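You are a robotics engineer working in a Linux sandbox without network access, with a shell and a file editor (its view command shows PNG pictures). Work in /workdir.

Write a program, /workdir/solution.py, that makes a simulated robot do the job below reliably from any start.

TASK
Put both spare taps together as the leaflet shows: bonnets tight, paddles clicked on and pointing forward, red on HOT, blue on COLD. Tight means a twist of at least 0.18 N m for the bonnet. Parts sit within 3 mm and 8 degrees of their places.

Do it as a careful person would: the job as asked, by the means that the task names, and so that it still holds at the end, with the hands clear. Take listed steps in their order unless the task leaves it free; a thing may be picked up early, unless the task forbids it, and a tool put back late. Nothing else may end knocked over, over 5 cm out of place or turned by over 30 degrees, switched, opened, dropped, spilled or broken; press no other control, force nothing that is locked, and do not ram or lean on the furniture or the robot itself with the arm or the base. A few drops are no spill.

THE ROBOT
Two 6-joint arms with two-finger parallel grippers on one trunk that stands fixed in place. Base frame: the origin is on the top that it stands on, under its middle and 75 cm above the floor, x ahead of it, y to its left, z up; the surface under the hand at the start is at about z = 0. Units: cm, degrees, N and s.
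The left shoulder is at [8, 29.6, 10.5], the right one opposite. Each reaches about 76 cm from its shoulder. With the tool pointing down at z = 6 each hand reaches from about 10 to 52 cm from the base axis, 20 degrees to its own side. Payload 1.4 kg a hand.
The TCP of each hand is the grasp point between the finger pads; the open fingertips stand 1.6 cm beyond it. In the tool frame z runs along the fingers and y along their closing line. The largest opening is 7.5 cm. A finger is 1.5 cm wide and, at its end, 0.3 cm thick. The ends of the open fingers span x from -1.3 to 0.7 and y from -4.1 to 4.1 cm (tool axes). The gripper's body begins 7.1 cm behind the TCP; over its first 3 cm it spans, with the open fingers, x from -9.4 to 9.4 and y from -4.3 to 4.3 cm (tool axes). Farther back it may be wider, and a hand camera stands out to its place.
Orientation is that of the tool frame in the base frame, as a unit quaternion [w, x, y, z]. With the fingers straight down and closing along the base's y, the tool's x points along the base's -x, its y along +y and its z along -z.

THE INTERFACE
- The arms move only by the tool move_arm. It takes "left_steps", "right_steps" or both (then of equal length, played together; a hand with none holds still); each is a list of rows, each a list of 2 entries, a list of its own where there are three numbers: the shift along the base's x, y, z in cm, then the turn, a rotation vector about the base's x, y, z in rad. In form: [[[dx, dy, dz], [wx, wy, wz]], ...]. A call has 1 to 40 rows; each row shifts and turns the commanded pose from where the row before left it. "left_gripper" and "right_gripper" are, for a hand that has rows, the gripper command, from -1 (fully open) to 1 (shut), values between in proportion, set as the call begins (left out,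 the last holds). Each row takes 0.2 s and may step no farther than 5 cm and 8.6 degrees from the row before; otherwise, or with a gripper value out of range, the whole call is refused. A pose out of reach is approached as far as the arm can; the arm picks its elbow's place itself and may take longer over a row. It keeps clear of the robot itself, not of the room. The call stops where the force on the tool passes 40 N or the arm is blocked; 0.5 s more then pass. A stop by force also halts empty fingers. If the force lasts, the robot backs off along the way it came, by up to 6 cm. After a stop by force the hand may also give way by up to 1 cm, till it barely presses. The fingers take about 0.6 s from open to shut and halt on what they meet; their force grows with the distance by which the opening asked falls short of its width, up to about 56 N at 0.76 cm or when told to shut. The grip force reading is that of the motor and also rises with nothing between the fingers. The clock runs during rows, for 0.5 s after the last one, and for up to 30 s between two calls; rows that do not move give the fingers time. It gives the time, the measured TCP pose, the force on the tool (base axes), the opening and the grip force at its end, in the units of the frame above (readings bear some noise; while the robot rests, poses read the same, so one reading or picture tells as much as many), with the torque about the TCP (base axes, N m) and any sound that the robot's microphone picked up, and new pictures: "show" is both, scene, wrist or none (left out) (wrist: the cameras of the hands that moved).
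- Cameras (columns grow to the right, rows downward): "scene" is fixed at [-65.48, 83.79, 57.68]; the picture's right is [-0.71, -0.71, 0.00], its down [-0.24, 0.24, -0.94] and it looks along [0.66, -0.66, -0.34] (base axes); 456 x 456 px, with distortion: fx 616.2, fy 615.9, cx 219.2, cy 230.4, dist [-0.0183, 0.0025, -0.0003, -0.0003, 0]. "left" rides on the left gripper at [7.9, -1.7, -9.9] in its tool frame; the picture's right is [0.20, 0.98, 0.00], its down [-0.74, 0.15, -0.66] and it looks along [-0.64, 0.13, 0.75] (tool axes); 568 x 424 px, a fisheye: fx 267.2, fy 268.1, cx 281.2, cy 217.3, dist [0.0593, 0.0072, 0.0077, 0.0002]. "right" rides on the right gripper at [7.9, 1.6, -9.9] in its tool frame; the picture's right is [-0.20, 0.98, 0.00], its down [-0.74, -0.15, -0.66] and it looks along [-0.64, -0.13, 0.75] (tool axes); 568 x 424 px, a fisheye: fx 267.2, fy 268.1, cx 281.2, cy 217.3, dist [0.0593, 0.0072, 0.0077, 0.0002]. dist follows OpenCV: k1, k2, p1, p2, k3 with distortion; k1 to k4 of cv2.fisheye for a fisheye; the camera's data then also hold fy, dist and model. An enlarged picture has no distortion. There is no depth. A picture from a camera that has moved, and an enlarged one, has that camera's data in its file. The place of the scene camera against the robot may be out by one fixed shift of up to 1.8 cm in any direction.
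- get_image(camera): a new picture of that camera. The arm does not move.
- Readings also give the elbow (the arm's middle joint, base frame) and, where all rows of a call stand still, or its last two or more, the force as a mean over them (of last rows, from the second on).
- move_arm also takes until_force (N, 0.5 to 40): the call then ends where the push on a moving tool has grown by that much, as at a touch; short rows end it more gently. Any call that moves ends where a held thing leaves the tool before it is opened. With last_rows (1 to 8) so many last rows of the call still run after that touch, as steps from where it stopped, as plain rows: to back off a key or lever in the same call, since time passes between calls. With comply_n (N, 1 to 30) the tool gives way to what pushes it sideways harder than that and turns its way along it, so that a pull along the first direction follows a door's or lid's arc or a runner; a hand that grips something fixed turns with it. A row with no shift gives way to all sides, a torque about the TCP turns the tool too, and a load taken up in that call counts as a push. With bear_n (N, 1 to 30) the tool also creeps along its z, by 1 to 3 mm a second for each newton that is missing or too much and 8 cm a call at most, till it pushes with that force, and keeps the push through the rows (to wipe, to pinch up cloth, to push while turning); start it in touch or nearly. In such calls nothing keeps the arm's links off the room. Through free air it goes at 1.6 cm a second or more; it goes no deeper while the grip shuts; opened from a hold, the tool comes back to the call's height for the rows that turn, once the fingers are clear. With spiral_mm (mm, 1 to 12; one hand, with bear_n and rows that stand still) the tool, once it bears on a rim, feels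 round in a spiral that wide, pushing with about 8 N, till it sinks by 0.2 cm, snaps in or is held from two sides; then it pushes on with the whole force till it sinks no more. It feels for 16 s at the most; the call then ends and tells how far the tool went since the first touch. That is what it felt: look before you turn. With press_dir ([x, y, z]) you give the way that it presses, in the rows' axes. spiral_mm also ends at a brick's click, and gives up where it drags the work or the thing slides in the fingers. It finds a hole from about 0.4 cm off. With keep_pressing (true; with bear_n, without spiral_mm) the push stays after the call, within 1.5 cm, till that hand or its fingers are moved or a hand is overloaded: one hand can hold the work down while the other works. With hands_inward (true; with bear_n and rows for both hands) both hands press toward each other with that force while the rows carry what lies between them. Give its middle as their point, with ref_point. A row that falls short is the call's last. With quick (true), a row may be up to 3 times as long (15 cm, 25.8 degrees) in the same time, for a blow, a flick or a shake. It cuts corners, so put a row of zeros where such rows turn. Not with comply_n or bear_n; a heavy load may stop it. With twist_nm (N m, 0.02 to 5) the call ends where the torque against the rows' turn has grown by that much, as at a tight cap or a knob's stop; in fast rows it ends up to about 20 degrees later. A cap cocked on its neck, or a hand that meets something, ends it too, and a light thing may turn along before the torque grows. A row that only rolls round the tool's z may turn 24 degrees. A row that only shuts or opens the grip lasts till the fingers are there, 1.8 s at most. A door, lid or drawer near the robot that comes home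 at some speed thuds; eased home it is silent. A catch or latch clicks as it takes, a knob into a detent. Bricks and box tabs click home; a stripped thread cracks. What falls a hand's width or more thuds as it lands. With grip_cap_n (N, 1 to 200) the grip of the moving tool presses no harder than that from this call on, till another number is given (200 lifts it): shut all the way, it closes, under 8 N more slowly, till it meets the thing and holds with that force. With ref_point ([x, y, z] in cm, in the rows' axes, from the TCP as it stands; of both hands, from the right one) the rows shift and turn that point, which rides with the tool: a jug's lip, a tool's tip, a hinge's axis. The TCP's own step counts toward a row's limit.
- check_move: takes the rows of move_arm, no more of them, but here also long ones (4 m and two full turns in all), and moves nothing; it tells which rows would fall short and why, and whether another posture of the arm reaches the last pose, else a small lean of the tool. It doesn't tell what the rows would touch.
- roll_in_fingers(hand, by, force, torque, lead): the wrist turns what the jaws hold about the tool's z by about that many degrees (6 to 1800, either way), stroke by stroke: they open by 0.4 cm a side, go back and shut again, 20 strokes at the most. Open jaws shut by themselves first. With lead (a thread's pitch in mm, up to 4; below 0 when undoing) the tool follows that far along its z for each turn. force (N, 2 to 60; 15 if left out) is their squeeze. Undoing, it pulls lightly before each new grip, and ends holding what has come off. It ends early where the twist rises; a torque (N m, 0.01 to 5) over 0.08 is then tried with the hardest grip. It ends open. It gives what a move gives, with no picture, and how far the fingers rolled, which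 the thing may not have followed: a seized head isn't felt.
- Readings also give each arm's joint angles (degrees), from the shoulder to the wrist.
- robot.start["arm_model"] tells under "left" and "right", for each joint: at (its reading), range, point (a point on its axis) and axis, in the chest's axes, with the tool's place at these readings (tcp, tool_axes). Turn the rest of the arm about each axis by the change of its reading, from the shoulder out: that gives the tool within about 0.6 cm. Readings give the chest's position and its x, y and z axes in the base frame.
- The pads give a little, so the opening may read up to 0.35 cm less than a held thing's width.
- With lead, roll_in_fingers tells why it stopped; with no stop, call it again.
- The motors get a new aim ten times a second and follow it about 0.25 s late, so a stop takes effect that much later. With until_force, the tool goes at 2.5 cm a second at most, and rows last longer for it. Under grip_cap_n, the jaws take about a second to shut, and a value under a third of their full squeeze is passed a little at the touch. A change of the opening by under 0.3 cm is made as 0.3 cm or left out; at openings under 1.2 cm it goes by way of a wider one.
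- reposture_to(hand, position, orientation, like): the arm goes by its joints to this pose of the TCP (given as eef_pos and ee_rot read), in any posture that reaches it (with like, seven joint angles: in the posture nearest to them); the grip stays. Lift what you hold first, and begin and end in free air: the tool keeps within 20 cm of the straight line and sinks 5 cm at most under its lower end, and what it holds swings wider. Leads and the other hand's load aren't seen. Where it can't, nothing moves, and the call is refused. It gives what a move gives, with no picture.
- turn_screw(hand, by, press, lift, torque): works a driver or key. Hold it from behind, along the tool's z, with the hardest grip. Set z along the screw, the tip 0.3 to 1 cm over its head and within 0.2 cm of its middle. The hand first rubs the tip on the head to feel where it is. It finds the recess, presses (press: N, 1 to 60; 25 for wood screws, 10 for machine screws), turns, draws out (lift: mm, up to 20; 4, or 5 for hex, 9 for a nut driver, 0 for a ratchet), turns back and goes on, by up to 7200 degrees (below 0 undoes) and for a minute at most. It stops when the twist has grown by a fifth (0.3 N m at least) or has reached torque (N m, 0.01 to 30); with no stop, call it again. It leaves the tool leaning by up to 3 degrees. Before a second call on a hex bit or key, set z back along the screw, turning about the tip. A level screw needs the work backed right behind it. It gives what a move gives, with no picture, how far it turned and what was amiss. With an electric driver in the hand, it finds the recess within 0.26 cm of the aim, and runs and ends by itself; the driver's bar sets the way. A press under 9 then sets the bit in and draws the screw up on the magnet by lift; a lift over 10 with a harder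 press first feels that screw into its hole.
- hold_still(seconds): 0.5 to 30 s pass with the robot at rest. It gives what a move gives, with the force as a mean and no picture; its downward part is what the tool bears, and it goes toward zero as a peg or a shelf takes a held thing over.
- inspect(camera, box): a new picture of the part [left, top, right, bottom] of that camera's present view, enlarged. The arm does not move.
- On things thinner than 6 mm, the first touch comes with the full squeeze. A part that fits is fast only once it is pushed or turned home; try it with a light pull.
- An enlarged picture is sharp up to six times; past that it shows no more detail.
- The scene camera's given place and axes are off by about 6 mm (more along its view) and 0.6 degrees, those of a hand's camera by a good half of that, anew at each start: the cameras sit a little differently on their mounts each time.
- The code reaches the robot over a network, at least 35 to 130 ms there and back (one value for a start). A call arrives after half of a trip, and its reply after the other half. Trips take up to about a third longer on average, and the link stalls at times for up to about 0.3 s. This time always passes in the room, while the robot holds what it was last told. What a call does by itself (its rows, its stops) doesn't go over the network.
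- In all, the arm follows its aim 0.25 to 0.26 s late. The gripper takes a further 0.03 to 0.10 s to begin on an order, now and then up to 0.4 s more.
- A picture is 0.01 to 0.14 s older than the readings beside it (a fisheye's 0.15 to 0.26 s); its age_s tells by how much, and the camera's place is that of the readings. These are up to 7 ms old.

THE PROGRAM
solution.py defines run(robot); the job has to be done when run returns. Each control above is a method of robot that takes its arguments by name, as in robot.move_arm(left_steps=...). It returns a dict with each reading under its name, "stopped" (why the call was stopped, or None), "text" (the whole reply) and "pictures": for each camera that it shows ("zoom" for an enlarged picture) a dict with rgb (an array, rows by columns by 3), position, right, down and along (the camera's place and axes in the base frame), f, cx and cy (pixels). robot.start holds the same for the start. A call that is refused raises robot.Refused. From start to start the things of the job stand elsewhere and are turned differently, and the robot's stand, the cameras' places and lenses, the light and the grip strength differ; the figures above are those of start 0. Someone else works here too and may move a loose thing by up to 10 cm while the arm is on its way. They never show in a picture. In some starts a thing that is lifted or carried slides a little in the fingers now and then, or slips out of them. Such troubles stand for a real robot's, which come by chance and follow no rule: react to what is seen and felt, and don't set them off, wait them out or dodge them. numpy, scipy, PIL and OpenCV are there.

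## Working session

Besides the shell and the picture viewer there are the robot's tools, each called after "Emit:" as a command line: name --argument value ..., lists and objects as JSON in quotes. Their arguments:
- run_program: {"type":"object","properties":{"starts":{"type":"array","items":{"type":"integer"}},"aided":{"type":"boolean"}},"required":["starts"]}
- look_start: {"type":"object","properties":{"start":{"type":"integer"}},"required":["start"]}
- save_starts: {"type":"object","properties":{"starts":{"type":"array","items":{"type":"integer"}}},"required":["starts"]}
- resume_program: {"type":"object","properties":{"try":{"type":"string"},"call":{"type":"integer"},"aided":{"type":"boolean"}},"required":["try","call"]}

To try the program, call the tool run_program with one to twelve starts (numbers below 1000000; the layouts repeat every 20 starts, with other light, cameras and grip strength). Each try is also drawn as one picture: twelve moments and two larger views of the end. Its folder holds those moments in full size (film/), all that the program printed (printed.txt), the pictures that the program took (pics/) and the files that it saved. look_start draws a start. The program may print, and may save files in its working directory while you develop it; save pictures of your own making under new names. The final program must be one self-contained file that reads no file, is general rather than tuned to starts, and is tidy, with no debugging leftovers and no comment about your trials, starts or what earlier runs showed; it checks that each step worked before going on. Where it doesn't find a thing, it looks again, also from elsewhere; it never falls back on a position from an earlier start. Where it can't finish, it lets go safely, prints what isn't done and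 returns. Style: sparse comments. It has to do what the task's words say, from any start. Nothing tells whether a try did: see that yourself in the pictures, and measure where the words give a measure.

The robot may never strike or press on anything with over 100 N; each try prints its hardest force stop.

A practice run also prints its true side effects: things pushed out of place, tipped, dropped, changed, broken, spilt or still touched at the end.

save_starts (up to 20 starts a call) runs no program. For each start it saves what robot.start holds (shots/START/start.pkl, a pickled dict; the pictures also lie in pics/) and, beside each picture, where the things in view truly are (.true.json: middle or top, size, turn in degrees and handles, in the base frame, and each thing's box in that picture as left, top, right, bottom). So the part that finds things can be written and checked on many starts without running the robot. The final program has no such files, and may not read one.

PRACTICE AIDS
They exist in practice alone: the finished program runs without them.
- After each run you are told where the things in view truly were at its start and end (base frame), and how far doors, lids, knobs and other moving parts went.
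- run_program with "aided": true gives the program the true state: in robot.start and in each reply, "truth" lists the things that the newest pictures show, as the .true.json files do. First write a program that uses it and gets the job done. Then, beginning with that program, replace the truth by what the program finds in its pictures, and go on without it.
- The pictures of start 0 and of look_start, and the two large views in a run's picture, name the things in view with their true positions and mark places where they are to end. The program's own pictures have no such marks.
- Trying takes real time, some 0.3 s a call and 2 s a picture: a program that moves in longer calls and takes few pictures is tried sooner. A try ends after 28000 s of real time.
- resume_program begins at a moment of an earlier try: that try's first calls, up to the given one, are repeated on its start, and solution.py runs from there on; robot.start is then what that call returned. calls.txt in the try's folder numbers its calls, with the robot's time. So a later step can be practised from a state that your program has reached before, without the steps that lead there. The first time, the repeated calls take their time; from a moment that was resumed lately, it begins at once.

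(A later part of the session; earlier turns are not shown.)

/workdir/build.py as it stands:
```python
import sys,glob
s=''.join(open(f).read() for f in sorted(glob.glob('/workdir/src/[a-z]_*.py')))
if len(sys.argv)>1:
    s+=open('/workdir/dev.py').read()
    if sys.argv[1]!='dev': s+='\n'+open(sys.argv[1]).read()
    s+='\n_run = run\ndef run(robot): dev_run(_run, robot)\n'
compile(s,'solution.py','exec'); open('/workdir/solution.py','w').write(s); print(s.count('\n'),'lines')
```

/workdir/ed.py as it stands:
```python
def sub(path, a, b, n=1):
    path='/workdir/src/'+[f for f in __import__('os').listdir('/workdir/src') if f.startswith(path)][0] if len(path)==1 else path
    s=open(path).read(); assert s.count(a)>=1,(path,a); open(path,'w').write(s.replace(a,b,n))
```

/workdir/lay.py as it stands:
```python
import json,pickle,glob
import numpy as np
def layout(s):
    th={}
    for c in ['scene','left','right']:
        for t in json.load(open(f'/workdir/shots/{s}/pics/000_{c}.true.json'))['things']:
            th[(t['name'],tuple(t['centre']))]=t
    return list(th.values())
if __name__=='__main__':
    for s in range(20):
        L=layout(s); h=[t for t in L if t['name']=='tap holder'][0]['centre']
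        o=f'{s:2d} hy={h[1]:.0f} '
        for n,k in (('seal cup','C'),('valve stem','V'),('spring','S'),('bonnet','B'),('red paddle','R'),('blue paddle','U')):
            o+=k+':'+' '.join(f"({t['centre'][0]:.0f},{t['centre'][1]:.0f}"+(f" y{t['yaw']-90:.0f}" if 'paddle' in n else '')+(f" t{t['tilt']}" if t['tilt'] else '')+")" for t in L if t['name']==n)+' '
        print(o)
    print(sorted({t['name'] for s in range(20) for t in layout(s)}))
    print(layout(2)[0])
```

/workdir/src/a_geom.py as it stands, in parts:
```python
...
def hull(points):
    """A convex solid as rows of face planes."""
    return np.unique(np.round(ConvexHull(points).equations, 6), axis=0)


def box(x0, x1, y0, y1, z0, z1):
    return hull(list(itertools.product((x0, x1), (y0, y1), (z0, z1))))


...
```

```bash
cd /workdir && cat src/f_find.py && cat t51.py t52.py t19.py t49.py fake.py
```

```text
# ---------------------------------------------------------------- finding things

TINTS = {"orange": (0.48, -0.03), "red": (0.66, -0.36), "blue": (-0.42, -0.12), "plain": (-0.04, 0.0), "green": (-0.1, 0.13)}


def tint_names(colours):
    return np.array(list(TINTS))[norm(colours[..., None, :2] - np.array(list(TINTS.values()))).argmin(-1)]


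def area(view, T, xs, ys, z):
    """The pixels that show a level rectangle, and its pixels per cm."""
    corners = apply(T, [(xs[i], ys[j], z) for i, j in ((0, 0), (1, 0), (1, 1), (0, 1))])
    pixels = view.project(corners).clip(-2000, 2000).astype(np.int32)
    return cv2.fillPoly(np.zeros(view.rgb.shape[:2], np.uint8), [pixels], 1) > 0, view.scale(corners.mean(0))


def erase_board(view, scene):
    """Mutes the edges of the board and its label, and wipes off all lettering, which looks much like a spring."""
    view.known, view.cache = np.zeros((*view.rgb.shape[:2], 2), np.float32), {}
    for edge in moved(scene.board, np.vstack([TAG, BOARD, BOARD - [0, 0, 0.35, 0, 0, 0, 0]])[::4]):
        ends = view.project(edge[:3] + np.outer((-0.45, 0.45), edge[3:6]))
        if view.inside(ends, -20).all():
            a = 2 * heading(ends[1] - ends[0])
            cv2.line(view.known, *ends.round().astype(int).tolist(), (-np.cos(a), -np.sin(a)), int(0.2 * view.scale(edge[:3])) + 9)
    label, scale = area(view, scene.board, (-12.15, -10.75), (-2.9, 2.9), BOARD_TOP)
    if label.sum() > 200:
        size = 2 * int(0.3 * scale) + 3
        paper = label & (cv2.medianBlur(view.rgb, size).mean(2) > 0.65 * np.percentile(view.rgb[label].mean(1), 80))
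        wiped = cv2.morphologyEx(view.rgb, cv2.MORPH_CLOSE, np.ones((size // 2, size // 2)))
        view.rgb = np.where(paper[..., None], wiped, view.rgb)
    for s in (1, -1):
        label, scale = area(view, scene.holder, (-4.55, -2.8), (2.4 * s, 7.6 * s), PLATE_TOP)
        if label.sum() > 200:
            wiped = cv2.morphologyEx(view.rgb, cv2.MORPH_OPEN, np.ones((2 * int(0.2 * scale) + 3,) * 2))
            view.rgb = np.where(label[..., None], wiped, view.rgb)


def seeds(view, scene, blocks):
    """Pixels round which sharp edges run all ways that the board does not explain, or colour shows."""
    step = 0.16
    frame = np.array([(0, 0), (1, 0), (0, 1), (1, 1)]) * view.size
    corners = apply(inv(scene.board), view.on_plane(frame, BOARD_TOP))[:, :2].clip((-24, -50), (14.5, 50))
    x, y = np.meshgrid(*(np.arange(a, b + step, step) for a, b in zip(corners.min(0), corners.max(0))))
    points = apply(scene.board, np.dstack([x, y, np.full(x.shape, BOARD_TOP)]))
    uv = view.project(points)
    free = view.inside(uv) & ~scene.on_robot(points)
    studs = [s for thing in scene.studs() for s in thing.solids]
    free[free] = ~hidden(points[free], view.eye, view.blocks + blocks + studs, 0.3)
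    busy = 0.15 * cv2.GaussianBlur(1.0 * free * (norm(chroma(view.sample(uv, 1.5))) > 0.35), (0, 0), 0.8 / step)
    for sigma in (1.0, 1.5):
        grain = view.grain(sigma, fine=True)
        edges = view.sample(uv, 0, np.dstack([grain, norm(grain)]) * (norm(grain) ** 2)[..., None])
        edges = cv2.GaussianBlur(edges * free[..., None], (0, 0), 0.55 / step)
        busy += (edges[..., 2] - 0.75 * norm(edges[..., :2])) / 2
    peaks = (busy >= cv2.dilate(busy, np.ones((11, 11)))) & (busy > 0.05)
    return uv[peaks][np.argsort(-busy[peaks])[:24]]


def refine(view, kind, T, doubt, blocks=(), reaches=(8, 6, 4, 3, 3)):
    """Fits a resting thing. doubt is in its place (level, in height), its yaw and its tilt."""
    level, height, yaw, tilt = doubt
    if kind.round and abs(T[2, 2]) > 0.9:
        yaw = 1e-3
    spread = carried(inv(T) @ pose(p=apply(T, kind.middle)), [level, level, height, tilt, tilt, yaw])
    return fit([view], kind.shape, T, spread, reaches, blocks)[0]


def slid(view, shape, T, middle, reach, blocks=()):
    """A pose shifted on the level by up to about reach, to where the shape meets the picture's edges best."""
    centre = apply(T, middle)
    scale = view.scale(centre)
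    sigma = (1.0 if shape.wiry else 2.0) + 0.5 * (scale > 35)
    shift, support = view.slide(shape, T, 8 * np.ceil(reach * scale / 8), blocks, sigma)
    return shifted(T, view.on_plane(view.project(centre) + shift, centre[2]) - centre), support


def judged(view, kind, T, blocks):
    agreement = view.agreement(kind.shape, T, blocks, kind.shape.blur)
    uv = view.outline(kind.shape, T, blocks)[1]
    spots = len(np.unique(np.round(uv / (0.14 * view.scale(T[:3, 3]))), axis=0))
    return Thing(kind, T, agreement.mean(), (agreement.mean() - kind.least + 0.15) * spots * (0.5 if kind.shape.wiry else 1))


def match(view, scene, kind, pixel, leans, reach, blocks):
    """The resting Thing of a kind that best explains the edges near a pixel, or None."""
    point = scene.grounded(view.on_plane(pixel, scene.floor(view.on_plane(pixel, 1.0)) + min(kind.height / 2, 1.3)))
    tries = [slid(view, kind.shape, kind.resting(R, point), kind.middle, reach, blocks) for R in kind.postures(leans)]
    found = []
    for T, support in sorted(tries, key=lambda pair: -pair[1])[:3]:
        if support > 0.6 * kind.least:
            centre = apply(T, kind.middle)
            lift = scene.floor(apply(T, kind.grips[1] * UP)) - point[2]
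            T = shifted(T, view.on_plane(view.project(centre), centre[2] + lift) - centre)
            T = refine(view, kind, T, (0.5, 0.12, 0.15, 0.002 if kind.round else 0.05), blocks, (12, 9, 6, 4, 3)[2 * kind.round:])
            thing = judged(view, kind, T, blocks)
            if thing.score > kind.least and covers(view, thing, pixel, 0.4):
                tint = tint_names(view.tint(kind.shape, T, blocks))
                if tint == kind.tint or (tint, kind.shape) in (("green", STEM), ("green", SPRING)):
                    found.append(thing)
    return strongest(found)


def covers(view, thing, pixel, margin):
    return hidden(view.on_plane(pixel, -1.0)[None], view.eye, thing.solids, margin)[0]


def shown(view, thing, blocks):
    """The share of a thing that a view would show."""
    points = apply(thing.T, thing.kind.skin)
    return np.mean(view.inside(view.project(points)) & ~hidden(points, view.eye, view.blocks + blocks, 0.0))


def sight(view, scene, wanted=None):
    """All the parts that an enlarged view shows. A wanted kind is looked for on the holder's plate as well."""
    erase_board(view, scene)
    found, blocks = [], scene.blocks()
    for pixel in seeds(view, scene, blocks[1:] if wanted else blocks):
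        if any(covers(view, thing, pixel, 0.25) for thing in found):
            continue
        patch = pixel + 0.6 * view.scale(view.on_plane(pixel, 1.0)) * np.mgrid[-1:1:7j, -1:1:7j].reshape(2, -1).T
        names = tint_names(chroma(view.sample(patch, 1.5)))
        tints = [t for t in ("orange", "red", "blue") if np.mean(names == t) > 0.15] or ["plain"]
        kinds = [kind for kind in KINDS.values() if kind.tint in tints]
        if wanted and scene.floor(view.on_plane(pixel, PLATE_TOP), 0.5) == PLATE_TOP:
            kinds = [wanted]
        hiding = blocks + [s for thing in found for s in thing.solids]
        best = strongest(match(view, scene, kind, pixel, kind.leans[:1], kind.radius + 0.2, hiding) for kind in kinds)
        if best is None or best.score < best.kind.least + 0.15:
            best = strongest([best] + [match(view, scene, kind, pixel, kind.leans[1:], kind.radius + 0.2, hiding) for kind in kinds])
        if best and scene.floor(best.middle) == PLATE_TOP and best.score < best.kind.least + 0.17:
            continue
        if best and not any(norm(best.middle - other.middle) < 1.0 for other in found + scene.studs()):
            found.append(best)
    return [thing for thing in found if shown(view, thing, blocks) > 0.6 and not scene.on_robot(thing.middle)]


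def relocate(view, scene, thing, reach):
    """A resting thing as a close view shows it near where it was, or None."""
    kind, T = thing.kind, thing.T
    erase_board(view, scene)
    blocks = scene.blocks() + [s for other in scene.things if other is not thing and other.score > 0.6 for s in other.solids]
    T = slid(view, kind.shape, T, kind.middle, reach, blocks)[0]
    T = refine(view, kind, T, (0.5, 0.05 if kind.shape.wiry else 0.2, 0.15, 0.002 if kind.round else 0.06), blocks)
    seen = judged(view, kind, T, blocks)
    return seen if seen.score > max(0.75 * kind.least, 0.31) else None


def find_held(view, arm, lifted, blocks=()):
    """Measures how the part sits in the fingers. Tells whether it was seen.

    Closing on it may have moved it on the level; once lifted, it may have slid down or swung.
    Its size in the picture tells its distance, except for the spring's.
    """
    tool, kind = arm.pose, arm.held.kind
    shape = Squeezed(CUP, (arm.opening + 0.04) / kind.width) if kind.shape is CUP else kind.shape
    pivot, before = pose(tool_turn(yaw_of(tool)), apply(tool, (0, 0, 1.15))), tool @ arm.held.T
    doubt = [0.15, 0.02, 0.15] if not shape.wiry else [0.015, 0.02, 0.1] if lifted else [0.15, 0.02, 0.015]
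    tilt = np.array([0.5, 0.3 if shape.wiry else 2 if lifted else 0.7, 1 if kind.round else 5]) * DEG

    def score(T, blur=shape.blur):
        return view.support(shape, T, blocks, blur)

    def fitted(T, reaches):
        return fit([view], shape, T, carried(inv(T) @ pivot, [*doubt, *tilt]), reaches, blocks)[0]

    found = [before if lifted and shape.wiry else fitted(before, (7, 5, 4, 3))]
    if shape.wiry or not lifted or score(found[0]) < arm.held.score - 0.06:
        shifts = np.outer(np.arange(-1.2, 1.21, 0.075), UP) if lifted else np.outer(np.arange(-0.45, 0.46, 0.075), pivot[:3, 0])
        swings = np.array([0, 4, -4, 9, -9, 15, -15, 22, -22, 30, -30, 39, -39] if lifted else [0]) * DEG
        ways = [(shifted(about(pivot, [0, swing, 0]) @ before, shift), 0.08 * norm(shift) + 0.3 * abs(swing))
                for shift in shifts for swing in swings]
        ways.sort(key=lambda way: way[1] - score(way[0], shape.blur if shape.wiry else 3.0))
        found += [fitted(T, (7, 5, 4, 3)) for T, _ in ways[:1]] if shape.wiry else [
            fitted(fitted(T, (14, 10, 7)), (5, 4, 3)) for T, _ in ways[:3]]
    T = max(found, key=lambda T: score(T) + 0.04 * (lifted and T is found[0]))
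    if score(T) < 0.8 * kind.least:
        return False
    arm.held.T, arm.held.score = inv(tool) @ T, score(T)
    return True


def find_tap(view, scene, name, tap, blocks):
    """The pose of a tap's foot, from a close view of its body or, once that is on, of its bonnet; or None."""
    fitted = scene.fitted[name]
    shape, height = (BONNET, KINDS["bonnet"].seat) if KINDS["bonnet"] in fitted else (TAP, 0.0)
    blocks = blocks + [s for kind in fitted if kind.shape is not shape for s in placed(shifted(tap, kind.seat * UP), kind.shape.solids)]
    T = slid(view, shape, shifted(tap, height * UP), (0, 0, 6.5 - height), 0.6, blocks)[0]
    T = fit([view], shape, T, [0.5, 0.5, 0.07, 0.003, 0.003, 0.001], (8, 6, 4, 3, 3), blocks)[0]
    if view.support(shape, T, blocks, 1.5) < 0.45:
        return None
    return pose(tap[:3, :3], apply(T, (0, 0, 6.5 - height)) - 6.5 * UP)


def find_bonnet(view, name, tap):
    """The pose of a tap's foot and the height of its bonnet, wherever that is on the thread."""
    blocks, tries = placed(shifted(tap, KINDS["valve stem"].seat * UP), STEM.solids), []
    for z in np.arange(5.94, 7.0, 0.08):
        both = Shape([moved(pose(p=z * UP), BONNET.fixed), TAP.fixed], [(1.69, z, z + 2.55), *TAP.walls])
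        T = slid(view, both, shifted(tap, -tap[2, 3] * UP), 7 * UP, 0.5, blocks)[0]
        T = fit([view], both, T, [0.2, 0.2, 0.03, 0.001, 0.001, 0.001], (6, 4, 3), blocks)[0]
        tries.append((view.support(both, T, blocks, 1.5), z, T))
    support, z, T = max(tries, key=lambda found: found[0])
    if support < 0.45:
        raise Trouble(f"the {name} bonnet is not to be seen")
    return T, z


def find_on_tap(view, scene, kind, name, tap):
    """A part of a kind that sits on a tap, upright or askew, or None."""
    blocks, wiry = scene.mouth(name, tap), kind.shape.wiry
    askew = [turn(a * UP) @ [t * DEG, 0, 0] for t in (10, 20, 30, 40) for a in np.arange(12) * np.pi / 6]
    # The tap's rim can pass for a spring, so a low one has to show against the stem's plain disc.
    bare = wiry and view.support(kind.shape, shifted(tap, kind.seat * UP), blocks) < 0.1
    found = []
    for tilts, step, least in (([np.zeros(3)], 0.15, max(kind.least, 0.35 + 0.1 * bare)), (askew, 0.4, 0.5)):
        feet = [tap @ pose(turn(np.pi * UP), z * UP) for z in np.arange(kind.seat + 1.5 * bare, kind.entry + 0.1, step)]
        poses = [about(shifted(T, kind.middle[2] * UP), tilt) @ T for T in feet for tilt in tilts]
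        tries = [slid(view, kind.shape, T, kind.middle, 0.2 if len(tilts) == 1 else 0.4, blocks) for T in poses]
        tries = [judged(view, kind, T, blocks) for T, _ in sorted(tries, key=lambda pair: -pair[1])[:12]]
        for thing in sorted(tries, key=lambda thing: -thing.evidence)[:3]:
            doubt = (0.1, 0.1, 0.15, 0.01) if wiry else (0.15, 0.15, 0.15, 0.03 if len(tilts) == 1 else 0.1)
            seen = judged(view, kind, refine(view, kind, thing.T, doubt, blocks, (12, 8, 6, 4, 3)[2 * wiry:]), blocks)
            if seen.score > least and tint_names(view.tint(kind.shape, seen.T, blocks)) == kind.tint:
                found.append(seen)
        if found and (wiry or strongest(found).score > 0.7):
            break
    return strongest(found)
from t19 import *
def chain_of(j,t,taps):
    sc=j.scene; K=t.kind; o=''; t0=time.time()
    for _ in range(4):
        P=Plan(sc,j.arms,K,taps,t)
        try:
            s=simplest(lambda r:[P.pickup(None,t,r)]); nx=simplest(lambda r:[P.onward(s.arm,s.held,r)])
        except Trouble: return o+'FAIL %.0fs'%(time.time()-t0)
        o+=f'{s.cost:.1f} '+show(s)+'>'+show(nx)+' '
        if nx.tap: return o+nx.tap+' %.0fs'%(time.time()-t0)
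        T=nx.G@s.held.T; t=Thing(K,K.settled(T[:3,:3],sc.grounded(apply(T,K.middle))))
    return o+'LOOP'
if __name__=='__main__':
  n=int(sys.argv[1]); K=next(k for nm,k in KINDS.items() if sys.argv[2] in nm); lean=K.leans[int(sys.argv[3])]; rng=np.random.default_rng(n)
  j=setup(n); sc=j.scene; order=list(KINDS.values()); i=min(order.index(K),4)
  sc.things=[t for t in sc.things if order.index(t.kind)>i or (i==4 and t.kind is not K and not t.kind.round)]
  for nm in TAPS: sc.fitted[nm]=order[:i]
  for _ in range(int(sys.argv[4])):
    p=apply(sc.board,(rng.uniform(-13,9),rng.uniform(-30,36),0)); yaw=rng.uniform(-180,180); tap=['HOT','COLD'][int(p[1]<sc.board[1,3])]
    t=Thing(K,K.resting(turn(yaw*DEG*UP)@turn([0,lean,0]),sc.grounded(p)))
    if norm((sc.obstacles()[sc.obstacles()[:,2]>.6]-t.middle)[:,:2]).min()<K.radius: continue
    print(n,np.round(p[:2]),round(yaw),tap,chain_of(j,t,[tap]),flush=True)
from t19 import *
def why(j,t,taps):
    sc=j.scene; P=Plan(sc,j.arms,t.kind,taps,t)
    for hand in j.arms:
        yaws=heading(t.middle-hand.base)+np.arange(-120,121,30)*DEG
        for G,held,cost in holds(t,yaws):
            if P.strain(hand,G)==np.inf: continue
            G=P.off_floor(G)
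            own=clearance(apply(held.T,t.kind.skin),finger_sweep(t.kind.width+.05,t.kind.gape))
            print('  ',hand.name[0],'yaw %.0f pitch %.0f'%(yaw_of(G)/DEG,pitch_of(G)/DEG),'own %.2f tip %.2f'%(own,P.tip_height(G)),'bounds %.1f room %.1f'%(min(sc.bounds(hand,shifted(G,u*UP)) for u in(0,3)),sc.room(hand,G,P.points,P.fingers)),hand.reaches(shifted(G,3*UP)),P.spared(Step(0,hand,G,held)))
if __name__=='__main__':
 for a in sys.argv[1:]:
  n,name,li,x,y,yaw=a.split(','); K=next(k for nm,k in KINDS.items() if name in nm); lean=K.leans[int(li)]
  j=setup(int(n)); sc=j.scene; order=list(KINDS.values()); i=min(order.index(K),4)
  sc.things=[t for t in sc.things if order.index(t.kind)>i]
  for nm in TAPS: sc.fitted[nm]=order[:i]
  print(a); why(j,Thing(K,K.resting(turn(float(yaw)*DEG*UP)@turn([0,lean,0]),sc.grounded(np.array([float(x),float(y),0])))),list(TAPS))
from fake import *
import sys,time
def setup(n):
    j=Job(Fake(n)); L=layout(n); h=[t for t in L if t['name']=='tap holder'][0]['centre']
    j.calibration.place=np.r_[h[:2],0]
    for a in j.arms: a.x[:]=0
    for t in L:
        if t['name'] in KINDS:
            K=KINDS[t['name']]; c=np.array(t['centre'],float)
            R=turn((t['yaw']-90)*DEG*UP) if not K.round else np.eye(3)
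            if t['tilt']>45: R=turn([-np.pi/2,0,0])
            T=pose(R,c-R@([2.05,0,.8] if not K.round else [0,0,K.height/2]))
            if K.round and t['tilt']<45: T[2,3]=j.scene.floor(c)
            if not K.round: T[2,3]=max(j.scene.floor(T[:3,3]),T[2,3])
            if not any(o.kind is K and norm(o.T[:3,3]-T[:3,3])<.5 for o in j.scene.things): j.scene.things.append(Thing(K,T))
    return j
def show(s): 
    c=s.arm.polar(s.G); return f"{s.arm.name[0].upper()}(r{c[1]:.0f} ro{c[3]/DEG:.0f} p{pitch_of(s.G)/DEG:.0f})"
if __name__=='__main__':
  for n in map(int,sys.argv[1:]):
    j=setup(n); sc=j.scene; o=f'{n}: '; t00=time.time(); worst=0
    for K in KINDS.values():
        for _ in range(2 if K.round else 1):
            taps=[t for t in TAPS if K not in sc.fitted[t] and (K.round or (t=='HOT')==('red' in K.name))]
            t0=time.time(); th=[t for t in sc.things if t.kind is K]; best=None
            if not th: continue
            for relays in range(3):
                for t in th:
                    P=Plan(sc,j.arms,K,taps,t); s=P.pickup(None,t,relays)
                    if s and (not best or s.cost<best[0].cost): best=(s,t,P,relays)
                if best and best[0].cost<4.5+4*relays: break
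            worst=max(worst,time.time()-t0)
            if not best: o+=f'{K.name} FAIL; '; sc.things.remove(th[0]); sc.fitted[taps[0]].append(K); continue
            s,t,P,relays=best; o+=K.name[:2]+f' {s.cost:.1f} '
            while True:
                nx=P.onward(s.arm,s.held,relays); o+=show(s)+'>'+(show(nx) if relays or abs(pitch_of(nx.G))>.1 else '')
                if not relays: break
                T=nx.G@s.held.T; lean=K.leans[np.abs(K.leans-angle(T[:3,2],UP)).argmin()]
                if lean==0: T=K.resting(align(T[:3,2],UP)@T[:3,:3],sc.grounded(apply(T,K.middle)))
                relays-=1; s=P.pickup(None,Thing(K,T),relays)
                if not s: o+='LOST'; nx=nx._replace(tap=taps[0]); break
            o+=nx.tap[0]+'; '; sc.things.remove(t); sc.fitted[nx.tap].append(K)
    print(o,f'[{time.time()-t00:.0f}s worst {worst:.0f} checks {j.link.robot.checks}]',flush=True)
from lib import *
import sys
np.set_printoptions(precision=2,suppress=True,linewidth=200)
L=Log('020_start230'); P=np.array([26.3,-4.6,2.3]); K=KINDS['spring']; ims=[]
first=next(i for i,e in enumerate(L) if any(x['name']=='spring' and norm(np.array(x['centre'])-P)<.5 for x in (e[2].get('truth') or []) if isinstance(x,dict)))
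print(first,len(L))
for i in L.views():
    if i<first or L[i][0]!='inspect': continue
    v=L.view(i); sc=scene_of(v.meta['state']); u=v.project(P)
    if not v.inside(u,15) or hidden(P[None],v.eye,v.blocks+sc.blocks(),0)[0] or v.scale(P)>45: continue
    erase_board(v,sc); bl=sc.blocks(); s=seeds(v,sc,bl[1:]); d=norm(s-u)/v.scale(P) if len(s) else np.array([9])
    m=match(v,sc,K,u,K.leans[:1],K.radius+.2,bl)
    print(i,'scale %.0f'%v.scale(P),'seeds',len(s),'nearest %.1f rank %d'%(d.min(),d.argmin()),m and (m.middle,round(m.score,2),round(m.evidence)))
    im=bgr(v); [cv2.circle(im,tuple(p.astype(int)),4,(0,255,255),1) for p in s]; u=u.astype(int); im=cv2.copyMakeBorder(im,100,100,100,100,0)
    ims.append(tag(im[u[1]:u[1]+200,u[0]:u[0]+200].copy(),i))
    if len(ims)>=18: break
mont(ims,'v/a.png',6,260)
from lib import *
from lay import layout
np.set_printoptions(precision=2,suppress=True,linewidth=200)
class Fake:
    class Refused(Exception): pass
    def __init__(s,n):
        s.start=pickle.load(open(f'/workdir/shots/{n}/start.pkl','rb')); s.state={k:v for k,v in s.start.items()}; s.t=0
        lk=Link(s); s.m={h:Arm(lk,h) for h in SIDE}; s.lk=lk
        for a in s.m.values(): a.x[:]=0
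        s.checks=0
    def move_arm(s,**k):
        for h,a in s.m.items():
            if h+'_steps' in k:
                T=a.read_pose
                for d,w in k[h+'_steps']:
                    assert norm(d)<=5 and norm(w)<=8.6*DEG
                    T=pose(turn(w)@T[:3,:3],T[:3,3]+d); s.t+=.2
                q=a.solve(T)
                j=np.zeros(7); j[JOINTS]=q/DEG
                s.lk.last.update({h+'_joint angles':j,h+'_eef_pos':T[:3,3],h+'_ee_rot':np.roll(Rotation.from_matrix(T[:3,:3]).as_quat(),1)})
                if h+'_gripper' in k: s.lk.last[h+'_opening']=(1-k[h+'_gripper'])*3.75
        s.t+=.6; s.lk.last['time_s']=round(s.t,1)
        return dict(s.lk.last,stopped=None,text='')
    def check_move(s,**k):
        s.checks+=1
        for h,a in s.m.items():
            if h+'_steps' in k:
                T=a.read_pose; assert len(k[h+'_steps'])<=40
                for d,w in k[h+'_steps']:
                    T=pose(turn(w)@T[:3,:3],T[:3,3]+d)
                    c=apply(T,(7.9,-1.6*a.side,-9.95))-a.base; w=apply(T,(-4.4,0,-16.6))-a.base; u=unit(w*[1,1,0])
                    if c@u<9.2 and abs(np.cross(u,c)[2])<5.5 and c[2]<22 or np.hypot(*c[:2])<6.5: return dict(text="body")
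        return dict(text='every row is in reach')
    def inspect(s,camera,box): return dict(s.lk.last,pictures={'zoom':s.start['pictures'][camera]})
    def get_image(s,camera): return dict(s.lk.last,pictures={camera:s.start['pictures'][camera]})
def job_at(run,upto,L=None):
    L=L or Log(run); f=Fake(0); f.start=L.start(); f.lk=Link(f); f.m={h:Arm(f.lk,h) for h in SIDE}
    job=Job(f); arms={a.name:a for a in job.arms}
    for i,(n,k,r) in enumerate(L[:upto+1]):
        if n in('note','refused','check_move','start'): continue
        for lk in (job.link,f.lk): lk.last.update({a:b for a,b in r.items() if a not in('pictures','view')})
        m=r.get('view')
        if m:
            a=arms[m['arm']]; a.x[:len(m['x'])]=m['x']; a.held=m['held'] and Thing(KINDS[m['held'][0]],m['held'][1])
            if m['state']: st=m['state']
    for a in f.m.values(): a.x[:]=0
    sc=scene_of(st); job.calibration.place=st['place']; job.scene.things=sc.things; job.scene.fitted=sc.fitted; job.scene.holder_on_board=st['hob']
    return job
```

```bash
cd /workdir && cat src/a_geom.py | sed -n 1,149p; cat dev.py
```

```text
"""Puts the two spare taps together: cups, stems, springs, bonnets, paddles. Units: cm, N, rad."""
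import collections
import functools
import itertools

import cv2
import numpy as np
from scipy.spatial import ConvexHull, cKDTree
from scipy.spatial.transform import Rotation

DEG = np.pi / 180
UP = np.array([0.0, 0.0, 1.0])
DOWN = np.diag([-1.0, 1.0, -1.0])
SIDE = {"left": 1, "right": -1}


class Trouble(Exception):
    """A step did not work; it may be tried again."""


# ---------------------------------------------------------------- geometry

def norm(v):
    return np.linalg.norm(v, axis=-1)


def unit(v):
    v = np.asarray(v, float)
    return v / np.maximum(norm(v), 1e-12)[..., None]


def wrap(a):
    return (a + np.pi) % (2 * np.pi) - np.pi


def turn(w):
    return cv2.Rodrigues(np.array(w, float))[0]


def rotvec(R):
    return Rotation.from_matrix(R).as_rotvec()


def pose(R=None, p=(0, 0, 0)):
    T = np.eye(4)
    if R is not None:
        T[:3, :3] = R
    T[:3, 3] = p
    return T


def inv(T):
    return pose(T[:3, :3].T, -T[:3, :3].T @ T[:3, 3])


def apply(T, P):
    return np.asarray(P, float) @ T[:3, :3].T + T[:3, 3]


def shifted(T, d):
    return pose(T[:3, :3], T[:3, 3] + d)


def nudged(T, x):
    return T @ pose(turn(x[3:]), x[:3])


def gap(A, B):
    """The x for which nudged(A, x) is B."""
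    D = inv(A) @ B
    return np.r_[D[:3, 3], rotvec(D[:3, :3])]


def carried(lever, doubt):
    """The covariance of a nudge to a pose, from the doubt in one to a frame that stands at lever within it."""
    R, p = lever[:3, :3], lever[:3, 3]
    carry = np.block([[R, np.cross(p, R.T).T], [np.zeros((3, 3)), R]])
    return carry @ np.diag(np.square(doubt)) @ carry.T


def about(frame, w):
    """The motion that turns by w in a frame's axes, about its origin."""
    return frame @ pose(turn(w)) @ inv(frame)


def between(start, goal):
    """Poses along the straight way to a goal."""
    d, w = goal[:3, 3] - start[:3, 3], rotvec(goal[:3, :3] @ start[:3, :3].T)
    n = int(max(norm(d) / 1.5, norm(w) / (6 * DEG))) + 1
    return [pose(turn(w * t) @ start[:3, :3], start[:3, 3] + d * t) for t in np.arange(1, n + 1) / n]


def heading(v):
    return np.arctan2(v[1], v[0])


def angle(a, b):
    return np.arccos(np.clip(unit(a) @ unit(b), -1, 1))


def align(a, b):
    """The smallest rotation that takes direction a to b."""
    return turn(unit(np.cross(a, b)) * angle(a, b))


def hull(points):
    """A convex solid as rows of face planes."""
    return np.unique(np.round(ConvexHull(points).equations, 6), axis=0)


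def box(x0, x1, y0, y1, z0, z1):
    return hull(list(itertools.product((x0, x1), (y0, y1), (z0, z1))))


def cylinder(r, z0, z1, x=0.0, y=0.0):
    a = np.arange(20) * np.pi / 10
    wall = np.c_[np.cos(a), np.sin(a), 0 * a, -r * 0.99 - x * np.cos(a) - y * np.sin(a)]
    return np.vstack([wall, [0, 0, 1, -z1], [0, 0, -1, z0]])


def placed(T, solids):
    back = inv(T)
    return [s @ back for s in solids]


def clearance(points, solids):
    return min(((points @ s[:, :3].T + s[:, 3]).max(1).min() for s in solids), default=99.0)


def crossings(points, eye, solids, grow):
    """For each solid, grown by a margin, which points have it between them and the eye."""
    planes, firsts = np.vstack(solids), np.cumsum([0] + [len(s) for s in solids[:-1]])
    a = planes[:, :3] @ points.T + planes[:, 3:] - grow
    b = (planes[:, :3] @ eye + planes[:, 3] - grow)[:, None]
    t = a / np.where(np.abs(a - b) < 1e-9, 1e-9, a - b)
    enter, leave = np.where(b <= a, t, 0).clip(0), np.where(b > a, t, 1).clip(None, 1)
    if len(solids) == 1:
        return (enter.max(0) < leave.min(0))[None]
    return np.maximum.reduceat(enter, firsts) < np.minimum.reduceat(leave, firsts)


def hidden(points, eye, solids, grow):
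    out = np.zeros(len(points), bool)
    if len(solids) > 3 and len(points):
        middle = points.mean(0)
        solids = itertools.compress(solids, crossings(middle[None], eye, solids, grow + norm(points - middle).max())[:, 0])
    for solid in solids:
        out |= crossings(points, eye, [solid], grow)[0]
    return out

# ---------------------------------------------------------------- DEV
import pickle, time, traceback
np.set_printoptions(precision=2, suppress=True, linewidth=200)
LOG = []
TRACE = open("trace.txt", "w"); BLOB = open("blob.bin", "wb")
NOW = {"t": 0.0, "calls": 0, "job": None}
def say(*a):
    TRACE.write(f"[{len(LOG) - 1} c{NOW['calls']} {NOW['t']:.0f}s] " + " ".join(f"{x:.2f}" if isinstance(x, float) else str(x) for x in a) + "\n"); TRACE.flush()
_print = print
def print(*a, **k):
    say("PRINT", *a); _print(f"{NOW['t']:.0f}s", *[str(x)[:90] for x in a], **k)
def _pack(reply):
    r = dict(reply); pics = {}
    for k, p in (r.get("pictures") or {}).items():
        p = dict(p); png = cv2.imencode(".png", np.ascontiguousarray(p.pop("rgb")), [cv2.IMWRITE_PNG_COMPRESSION, 1])[1]
        p["at"] = (BLOB.tell(), len(png)); BLOB.write(png.tobytes()); BLOB.flush(); pics[k] = p
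    r["pictures"] = pics
    return r
_call = Link.call
def _logged(self, name, **k):
    if not LOG: LOG.append(("start", {}, _pack(self.robot.start)))
    NOW["calls"] += 1
    try:
        r = _call(self, name, **k)
    except Trouble as e:
        LOG.append(("refused", k, {"why": str(e), "pictures": {}})); say("REFUSED", e); raise
    LOG.append((name, k, _pack(r)))
    NOW["t"] = self.last["time_s"]
    if r.get("stopped") or r.get("heard"): say("  stop/heard:", str(r.get("stopped"))[:70], r.get("heard"))
    return r
Link.call = _logged
def note(tag, **k):
    LOG.append(("note", dict(k, tag=tag), {"pictures": {}}))
_view = Arm.view
def _noted(self, picture):
    v = _view(self, picture)
    if picture is not self.lens:
        v.index = len(LOG) - 1
        LOG[-1][2]["view"] = dict(arm=self.name, T=v.T.copy(), tool=self.pose, x=self.x.copy(), opening=self.opening, q=self.joints, read=self.read_pose, t=self.link.last['time_s'], held=self.held and (self.held.kind.name, self.held.T.copy()), state=NOW["job"] and _state(NOW["job"], False), drawn=[])
    return v
Arm.view = _noted
def _draw(view, name, T):
    LOG[view.index][2]["view"]["drawn"].append((name, T.copy()))
_see = Calibration.see_board
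def _seen(self, arm, view, shape, blocks=(), guess=None):
    before = view.T.copy(); ok = _see(self, arm, view, shape, blocks, guess)
    e = gap(before @ inv(arm.mount()), arm.pose); ag = view.agreement(shape, self.board, blocks)
    LOG[view.index][2]["view"].update(T=view.T.copy(), tool=arm.pose, x=arm.x.copy(), board=self.board, ok=ok, moved=e, support=ag.mean(), n=len(ag))
    say("  board", view.index, arm.name, ok, float(ag.mean()), len(ag), "moved mm/deg", e[:3] * 10, e[3:] / DEG)
    return ok
Calibration.see_board = _seen
def _pack_thing(t): return t and (t.kind.name, t.T.copy(), t.score, t.evidence, t.trust, t.misses)
def _unpack_thing(p):
    if not p: return None
    t = Thing(KINDS[p[0]], p[1], p[2], p[3]); t.trust, t.misses = p[4:]; return t
def _state(job, full=True):
    s = dict(place=job.calibration.place.copy(), things=[_pack_thing(t) for t in job.scene.things], fitted={n: [k.name for k in l] for n, l in job.scene.fitted.items()}, hob=job.scene.holder_on_board.copy())
    if full:
        s.update(x=[a.x for a in job.arms], held=[_pack_thing(a.held) for a in job.arms], shut=[a.shut for a in job.arms], P=job.calibration.P, tight=job.tight, calls=NOW["calls"],
                 last={k: v for k, v in job.link.last.items() if k != "pictures"}, start=NOW["start"], sweeps=job.sweeps, lost=job.lost)
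    return s
def _restore(job, s):
    job.calibration.place = s["place"]; job.scene.things = [_unpack_thing(t) for t in s["things"]]; job.scene.holder_on_board = s["hob"]
    job.scene.fitted = {n: [KINDS[k] for k in l] for n, l in s["fitted"].items()}
    if "x" in s:
        job.calibration.P = s["P"]; job.tight = s["tight"]; job.sweeps = s["sweeps"]; job.lost = s["lost"]; job.link.last.update(s["last"]); NOW["calls"] = s["calls"]
        for a, x, h, sh in zip(job.arms, s["x"], s["held"], s["shut"]): a.x, a.held, a.shut = x, _unpack_thing(h), sh; job.sightings[a] = 5
def _lean(T): return round(float(angle(T[:3, 2], UP) / DEG))
def _desc(t): return t and f"{t.kind.name} {t.middle} lean {_lean(t.T)} yaw {heading(t.T[:3, 0] if abs(t.T[2, 2]) > .5 else t.T[:3, 2]) / DEG:.0f} sc {t.score:.2f}"
def _wrap(owner, name, before=None, after=None):
    f = owner[name] if isinstance(owner, dict) else getattr(owner, name)
    def g(*a, **k):
        if before: before(*a, **k)
        r = f(*a, **k)
        if after: after(r, *a, **k)
        return r
    if isinstance(owner, dict): owner[name] = g
    else: setattr(owner, name, g)
_G = globals()
def _ck(job, action, *a):
    NOW["job"] = job; pickle.dump(_state(job), open(f"ck{NOW['calls']}.pkl", "wb")); say("==== insist", action.__name__, [job.due().name] if action.__name__ == "fit" else [x for x in a if not isinstance(x, np.ndarray)])
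_wrap(Job, "insist", _ck)
_wrap(Job, "survey", None, lambda r, job, *a, **k: [say("  map", _desc(t), "trust", round(t.trust)) for t in job.scene.things])
def _step(s): return f"{s.arm.name} cost {s.cost:.1f} G {s.G[:3, 3]} yaw {yaw_of(s.G) / DEG:.0f} pitch {pitch_of(s.G) / DEG:.0f} {s.tap or ''}"
_wrap(Job, "choose", None, lambda r, *a, **k: say(" choose", _step(r), _desc(r.source)))
_wrap(Job, "insert", lambda job, step: say(" insert", _step(step)))
_wrap(Job, "put_down", lambda job, step: say(" put_down", _step(step)))
_wrap(Job, "recover", lambda job: say(" recover"))
_wrap(Job, "search", lambda job, kind, *a: say(" search", kind.name))
def _after_relocate(r, view, scene, thing, reach):
    say("  relocate", view.index, _desc(r), r and (r.middle - thing.middle) * 10); _draw(view, thing.kind.name, (r or thing).T)
_wrap(_G, "relocate", None, _after_relocate)
def _after_sight(r, view, scene, *a):
    for t in r: _draw(view, t.kind.name, t.T)
    say("  sight", view.index, "; ".join(f"{t.kind.name} {t.score:.2f}" for t in r))
_wrap(_G, "sight", None, _after_sight)
def _before_held(view, arm, *a, **k): NOW["held"] = arm.held.T.copy()
def _after_held(r, view, arm, *a, **k):
    T = arm.held.T; d = gap(pose(p=apply(NOW["held"], arm.held.kind.middle)) @ pose(NOW["held"][:3, :3]), pose(p=arm.held.middle) @ pose(T[:3, :3]))
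    say("  held", view.index, r, float(arm.held.score), "open", arm.opening, "mid", arm.held.middle, "moved", (arm.held.middle - apply(NOW["held"], arm.held.kind.middle)) * 10, rotvec(T[:3, :3] @ NOW["held"][:3, :3].T) / DEG); _draw(view, arm.held.kind.name, arm.pose @ T)
_wrap(_G, "find_held", _before_held, _after_held)
def _after_tap(r, view, scene, name, tap, *a):
    arm = next(a for a in NOW["job"].arms if a.name == LOG[view.index][2]["view"]["arm"])
    if r is None:
        say("  tap", view.index, name, "NONE"); _draw(view, "tap", tap); return
    say("  tap", view.index, name, "moved", (r - tap)[:3, 3] * 10, "part", arm.held and (inv(r) @ arm.pose @ arm.held.T)[:3, 3] * 10, "lean", arm.held and (arm.pose @ arm.held.T)[:2, 2] / DEG); _draw(view, "tap", r)
_wrap(_G, "find_tap", None, _after_tap)
def _after_bonnet(r, view, name, tap):
    say("  bonnet", view.index, name, "moved", (r[0] - tap)[:3, 3] * 10, "height", float(r[1])); _draw(view, "tap", r[0]); _draw(view, "bonnet", shifted(r[0], r[1] * UP))
_wrap(_G, "find_bonnet", None, _after_bonnet)
def _after_on(r, view, scene, kind, name, tap):
    say("  on_tap", view.index, r and ((inv(tap) @ r.T)[:3, 3], round(float(r.score), 2), "lean", _lean(r.T), "yaw", round(float(heading(-(inv(tap) @ r.T)[:3, 0]) / DEG), 1)))
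    if r: _draw(view, kind.name, r.T)
_wrap(_G, "find_on_tap", None, _after_on)
_wrap(Arm, "lower", None, lambda r, arm, *a, **k: say("  lower left", float(r), "z", float(arm.pose[2, 3]), "F", arm.reading("contact_force")))
_wrap(Arm, "close", None, lambda r, arm, *a, **k: say("  close", arm.opening, arm.reading("finger_force"), "F", arm.reading("contact_force")))
def resume(robot, path):
    s = pickle.load(open(path, "rb")); NOW["start"] = s["start"]
    class R: start = s["start"]
    job = Job(R); job.link.robot = robot; _restore(job, s); NOW["job"] = job
    LOG.append(("start", {}, _pack(s["start"])))
    job.calibrate = lambda: None; first = job.survey
    def survey(*a, **k): job.survey = first
    if s["things"] or any(s["fitted"].values()): job.survey = survey
    return job
def dev_run(body, robot):
    t0 = time.time(); c0 = time.process_time(); NOW["start"] = robot.start
    try:
        body(robot)
    except Exception:
        say(traceback.format_exc()); _print(traceback.format_exc()[-600:])
    finally:
        print("real", round(time.time() - t0), "cpu", round(time.process_time() - c0), "calls", NOW["calls"])
        pickle.dump(LOG, open("log.pkl", "wb"))
```

```bash
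cd /workdir && python3 - <<'E'
from ed import sub
sub('e', '''# What the arms must keep off, in the board's axes: all behind it, the wall beside it, the dispenser's paddles.
KEEP_OFF = [box(14.7, 99, -99, 99, -9, 99), box(-99, 99, -99, -62, -9, 99), box(12.5, 99, 28.5, 47.5, 17.5, 99)]
''', '''# What the arms keep off, in the board's axes: the leaning leaflet, the dispenser, its paddles, the wall.
KEEP_OFF = [hull([(x, y, z) for y in (-99, 99) for z in (0, 60) for x in (13.3 + 0.45 * z, 99)]),
            box(14.7, 99, 19.5, 99, -9, 99), box(12.5, 99, 28.5, 47.5, 17.5, 99), box(-99, 99, -99, -62, -9, 99)]
''')
E
python3 build.py dev
(timeout 500 python3 t51.py 0 stem 1 14 > o1.txt 2>&1 &) ; timeout 500 python3 t51.py 12 spring 1 14 > o2.txt 2>&1; cat o1.txt o2.txt
```

```text
2188 lines
0 [16. 26.] 149 HOT FAIL 0s
0 [29. 20.] 16 HOT 12.7 L(r25 ro38 p15)>L(r22 ro107 p15) 7.6 L(r22 ro-76 p46)>L(r32 ro-103 p-55) HOT 9s
0 [ 34. -26.] 83 COLD 12.6 R(r29 ro73 p-0)>R(r24 ro101 p-0) 8.2 R(r24 ro-81 p46)>R(r35 ro103 p-55) COLD 17s
0 [19. 29.] 15 HOT 17.3 L(r15 ro18 p-31)>L(r22 ro-108 p-31) 7.6 L(r22 ro72 p46)>L(r32 ro-103 p-55) HOT 16s
0 [18. 16.] 53 HOT 11.4 L(r18 ro-82 p15)>L(r22 ro-2 p15) 7.0 L(r22 ro-2 p46)>L(r32 ro-103 p-55) HOT 9s
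0 [37. 17.] 54 HOT 15.5 L(r34 ro76 p15)>L(r22 ro107 p15) 7.6 L(r22 ro-76 p46)>L(r32 ro-103 p-55) HOT 8s
12 [21. 19.] -112 HOT 6.9 L(r18 ro100 p-31)>L(r32 ro39 p49) 1.8 R(r32 ro-0 p-0)>R(r31 ro-0 p-0) HOT 27s
12 [ 19. -20.] -97 COLD 10.5 R(r16 ro-132 p-31)>R(r27 ro-35 p49) 1.8 R(r28 ro-0 p-0)>R(r25 ro-0 p-0) COLD 29s
12 [ 30. -35.] 143 COLD FAIL 0s
12 [ 34. -43.] 15 COLD 12.1 R(r31 ro40 p-0)>R(r24 ro38 p-0) 6.1 R(r25 ro36 p-31)>R(r27 ro-35 p49) 1.8 R(r28 ro-0 p-0)>R(r25 ro-0 p-0) COLD 122s
12 [ 18. -26.] -30 COLD 9.0 R(r12 ro-53 p46)>R(r28 ro55 p-31) 1.8 R(r28 ro0 p-0)>R(r25 ro-0 p-0) COLD 21s
12 [ 25. -12.] 154 HOT 7.5 R(r26 ro-71 p46)>R(r28 ro55 p-31) 1.7 R(r28 ro0 p-0)>R(r31 ro0 p-0) HOT 18s
12 [ 21. -31.] 61 COLD 12.2 R(r15 ro63 p-0)>R(r24 ro37 p0) 6.1 R(r25 ro36 p-31)>R(r27 ro-35 p49) 1.8 R(r28 ro-0 p-0)>R(r25 ro-0 p-0) COLD 107s
12 [36. 18.] 137 HOT 7.3 L(r32 ro-22 p46)>L(r33 ro-81 p-31) 1.8 R(r32 ro0 p-0)>R(r31 ro-0 p-0) HOT 13s
12 [17. 19.] 54 HOT 7.1 L(r15 ro96 p-31)>L(r32 ro39 p49) 1.8 R(r32 ro-0 p-0)>R(r31 ro-0 p-0) HOT 15s
12 [ 35. -16.] -101 COLD FAIL 0s
12 [33.  1.] 100 HOT 11.8 R(r40 ro52 p15)>R(r23 ro38 p15) 5.8 R(r25 ro36 p-31)>R(r27 ro-35 p49) 1.7 R(r28 ro-0 p-0)>R(r31 ro0 p-0) HOT 76s
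12 [ 20. -34.] 95 COLD 9.8 R(r15 ro-65 p-31)>R(r27 ro-35 p49) 1.8 R(r28 ro-0 p-0)>R(r25 ro-0 p-0) COLD 8s
12 [16. 19.] -131 HOT 7.1 L(r15 ro-81 p-31)>L(r32 ro39 p49) 1.8 R(r32 ro-0 p-0)>R(r31 ro-0 p-0) HOT 20s
12 [ 29. -15.] -63 COLD FAIL 0s
```

```bash
cd /workdir && timeout 300 python3 t52.py 12,spring,1,30,-35,143 12,spring,1,35,-16,-101 | head -60; python3 lay.py 12 | head -20
```

```text
12,spring,1,30,-35,143
   r yaw -37 pitch -0 own 0.03 tip 0.19 bounds 4.6 room -0.5 True True
   r yaw -37 pitch 15 own 0.03 tip 0.15 bounds 5.9 room -0.4 True True
   r yaw -37 pitch -15 own 0.03 tip 0.15 bounds 2.0 room -0.5 True True
   r yaw -37 pitch 30 own 0.03 tip 0.15 bounds 4.5 room -0.4 True True
   r yaw -37 pitch -31 own 0.03 tip 0.15 bounds -2.3 room -2.3 True True
   r yaw -37 pitch 46 own 0.03 tip 0.15 bounds 1.2 room -0.4 True True
   r yaw -37 pitch -0 own 0.03 tip 0.19 bounds 4.1 room -0.4 True True
   r yaw -37 pitch 15 own 0.03 tip 0.15 bounds 5.9 room -0.5 True True
   r yaw -37 pitch -15 own 0.03 tip 0.15 bounds 1.6 room -0.4 True True
   r yaw -37 pitch 30 own 0.03 tip 0.15 bounds 4.5 room -0.5 True True
   r yaw -37 pitch -31 own 0.03 tip 0.15 bounds -2.8 room -2.8 False True
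   r yaw -37 pitch 46 own 0.03 tip 0.15 bounds 1.2 room -0.4 True True
12,spring,1,35,-16,-101
   r yaw -101 pitch -15 own 0.03 tip 0.15 bounds 3.7 room -0.6 True True
   r yaw -101 pitch -31 own 0.03 tip 0.15 bounds 0.8 room -1.0 True True
   r yaw 79 pitch -0 own 0.03 tip 0.20 bounds 3.5 room -0.2 True True
   r yaw 79 pitch 15 own 0.03 tip 0.15 bounds 4.8 room -0.4 True True
   r yaw 79 pitch -15 own 0.03 tip 0.15 bounds 2.2 room -0.4 True True
   r yaw 79 pitch 30 own 0.03 tip 0.15 bounds 4.1 room -0.7 True True
   r yaw 79 pitch -31 own 0.03 tip 0.15 bounds -0.3 room -0.8 False True
   r yaw 79 pitch 46 own 0.03 tip 0.15 bounds 1.2 room -1.5 True True
   r yaw 79 pitch -0 own 0.03 tip 0.19 bounds 3.4 room -0.1 True True
   r yaw 79 pitch 15 own 0.03 tip 0.15 bounds 4.7 room -0.3 True True
   r yaw 79 pitch -15 own 0.03 tip 0.15 bounds 2.1 room -0.3 True True
   r yaw 79 pitch 30 own 0.03 tip 0.15 bounds 4.1 room -0.7 True True
   r yaw 79 pitch -31 own 0.03 tip 0.15 bounds -0.3 room -0.7 False True
   r yaw 79 pitch 46 own 0.03 tip 0.15 bounds 1.2 room -1.5 True True
   r yaw -101 pitch -15 own 0.03 tip 0.15 bounds 3.7 room -0.6 True True
   r yaw -101 pitch -31 own 0.03 tip 0.15 bounds 0.8 room -1.0 True True
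   l yaw -101 pitch 30 own 0.03 tip 0.15 bounds 3.3 room -0.1 True True
   l yaw -101 pitch 46 own 0.03 tip 0.15 bounds 1.2 room -0.7 True True
   l yaw -101 pitch 30 own 0.03 tip 0.15 bounds 3.2 room -0.0 True True
   l yaw -101 pitch 46 own 0.03 tip 0.15 bounds 1.2 room -0.6 True True
 0 hy=2 C:(18,-1) (24,-17) V:(17,34) (17,-16) S:(27,32 t90) (18,3) B:(33,17) (30,-13) R:(30,-22 y-102) U:(32,29 y-13) 
 1 hy=2 C:(18,10) (17,-15) V:(16,22) (20,-9) S:(25,23) (19,5) B:(30,17) (33,-14) R:(26,-24 y-28) U:(30,32 y-199 t7) 
 2 hy=-8 C:(20,3) (33,-34) V:(17,24) (27,-34) S:(19,19) B:(29,10) (31,-26) R:(19,-10 y-236) U:(34,21 y89 t7) 
 3 hy=-8 C:(18,-7) (17,3) V:(40,24) (22,-21) S:(24,13) (31,-28) B:(32,9) (32,-22) R:(28,-33 y-65) U:(22,27 y13) 
 4 hy=-8 C:(18,3) (26,-23) V:(18,26) S:(17,14) (22,-29) B:(31,10) (30,-23) R:(32,-32 y-265) U:(30,22 y-203 t7) 
 5 hy=2 C:(25,17) (21,17) V:(23,27) (28,-17) S:(35,26) (16,-19) B:(30,20) (30,-13) R:(19,-13 y-64) U:(20,38 y63) 
 6 hy=-8 C:(20,9) (18,-9) V:(22,26) (18,-22) S:(16,16) (24,-24) B:(30,9) (33,-26) R:(20,-30 y-180) U:(26,29 y-90) 
 7 hy=2 C:(17,8) (23,-14) V:(33,36) (19,-23) S:(17,37) (17,2) B:(29,17) (30,-13) R:(31,-19 y17) U:(27,25 y86) 
 8 hy=-8 C:(28,-22) (23,-25) V:(22,16) (26,-30) S:(24,20) (20,-30) B:(32,10) (32,-25) R:(19,-15 y-259) U:(30,20 y-112 t5) 
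 9 hy=-8 C:(26,-24) (21,-14) V:(34,20) (22,-25) S:(24,14) B:(34,10) (30,-23) R:(32,-32 y-20) U:(15,16 y-269 t7) 
10 hy=2 C:(20,10) (21,1) V:(25,25) (22,-21) S:(35,28) (17,-13) B:(29,16) (30,-13) R:(30,-24 y-108) U:(28,34 y-237 t5) 
11 hy=2 C:(18,-15) (24,-23) V:(17,30) (31,-23) S:(32,26) (20,-9) B:(34,18) (30,-13) R:(19,-23 y-87) U:(26,26 y-171) 
12 hy=-13 C:(18,4) (20,-38) V:(25,21) (24,-34) S:(39,20) (26,-31) B:(29,3) (32,-28) R:(29,-38 y-62) U:(26,12 y-262) 
13 hy=-8 C:(19,-4) (26,6) V:(17,13) (23,-29) S:(27,14) B:(33,7) (30,-23) R:(28,-30 y-69) U:(30,19 y-262 t5) 
14 hy=-23 C:(20,-17) V:(26,15) (24,-42) S:(27,3) B:(30,-8) (34,-41) R:(32,-46 y-180) U:(18,9 y3) 
15 hy=-23 C:(19,-21) (26,-47) V:(25,1) (20,-33) S:(30,14) (25,-41) B:(28,-9) (30,-40) R:(32,-46 y-180) U:(22,13 y78) 
16 hy=2 C:(17,2) (19,-7) V:(27,28) (19,-23) S:(34,29) (18,-15) B:(28,16) (31,-12) R:(27,-19 y-107) U:(21,33 y-244 t6) 
17 hy=-8 C:(21,-1) (17,4) V:(18,22) (21,-18) S:(32,18) (24,-22) B:(30,7) (30,-22) R:(27,-31 y-148) U:(26,19 y-78) 
18 hy=12 C:(17,22) (20,18) V:(25,33) (20,-12) S:(16,45) B:(29,26) (29,-6) R:(32,-12 y-180) U:(33,42 y69 t7) 
19 hy=-8 C:(21,-7) (17,-2) V:(32,15) (21,-3) S:(18,15) (17,-33) B:(32,10) (33,-22) R:(30,-33 y78) U:(15,25 y70) 
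```

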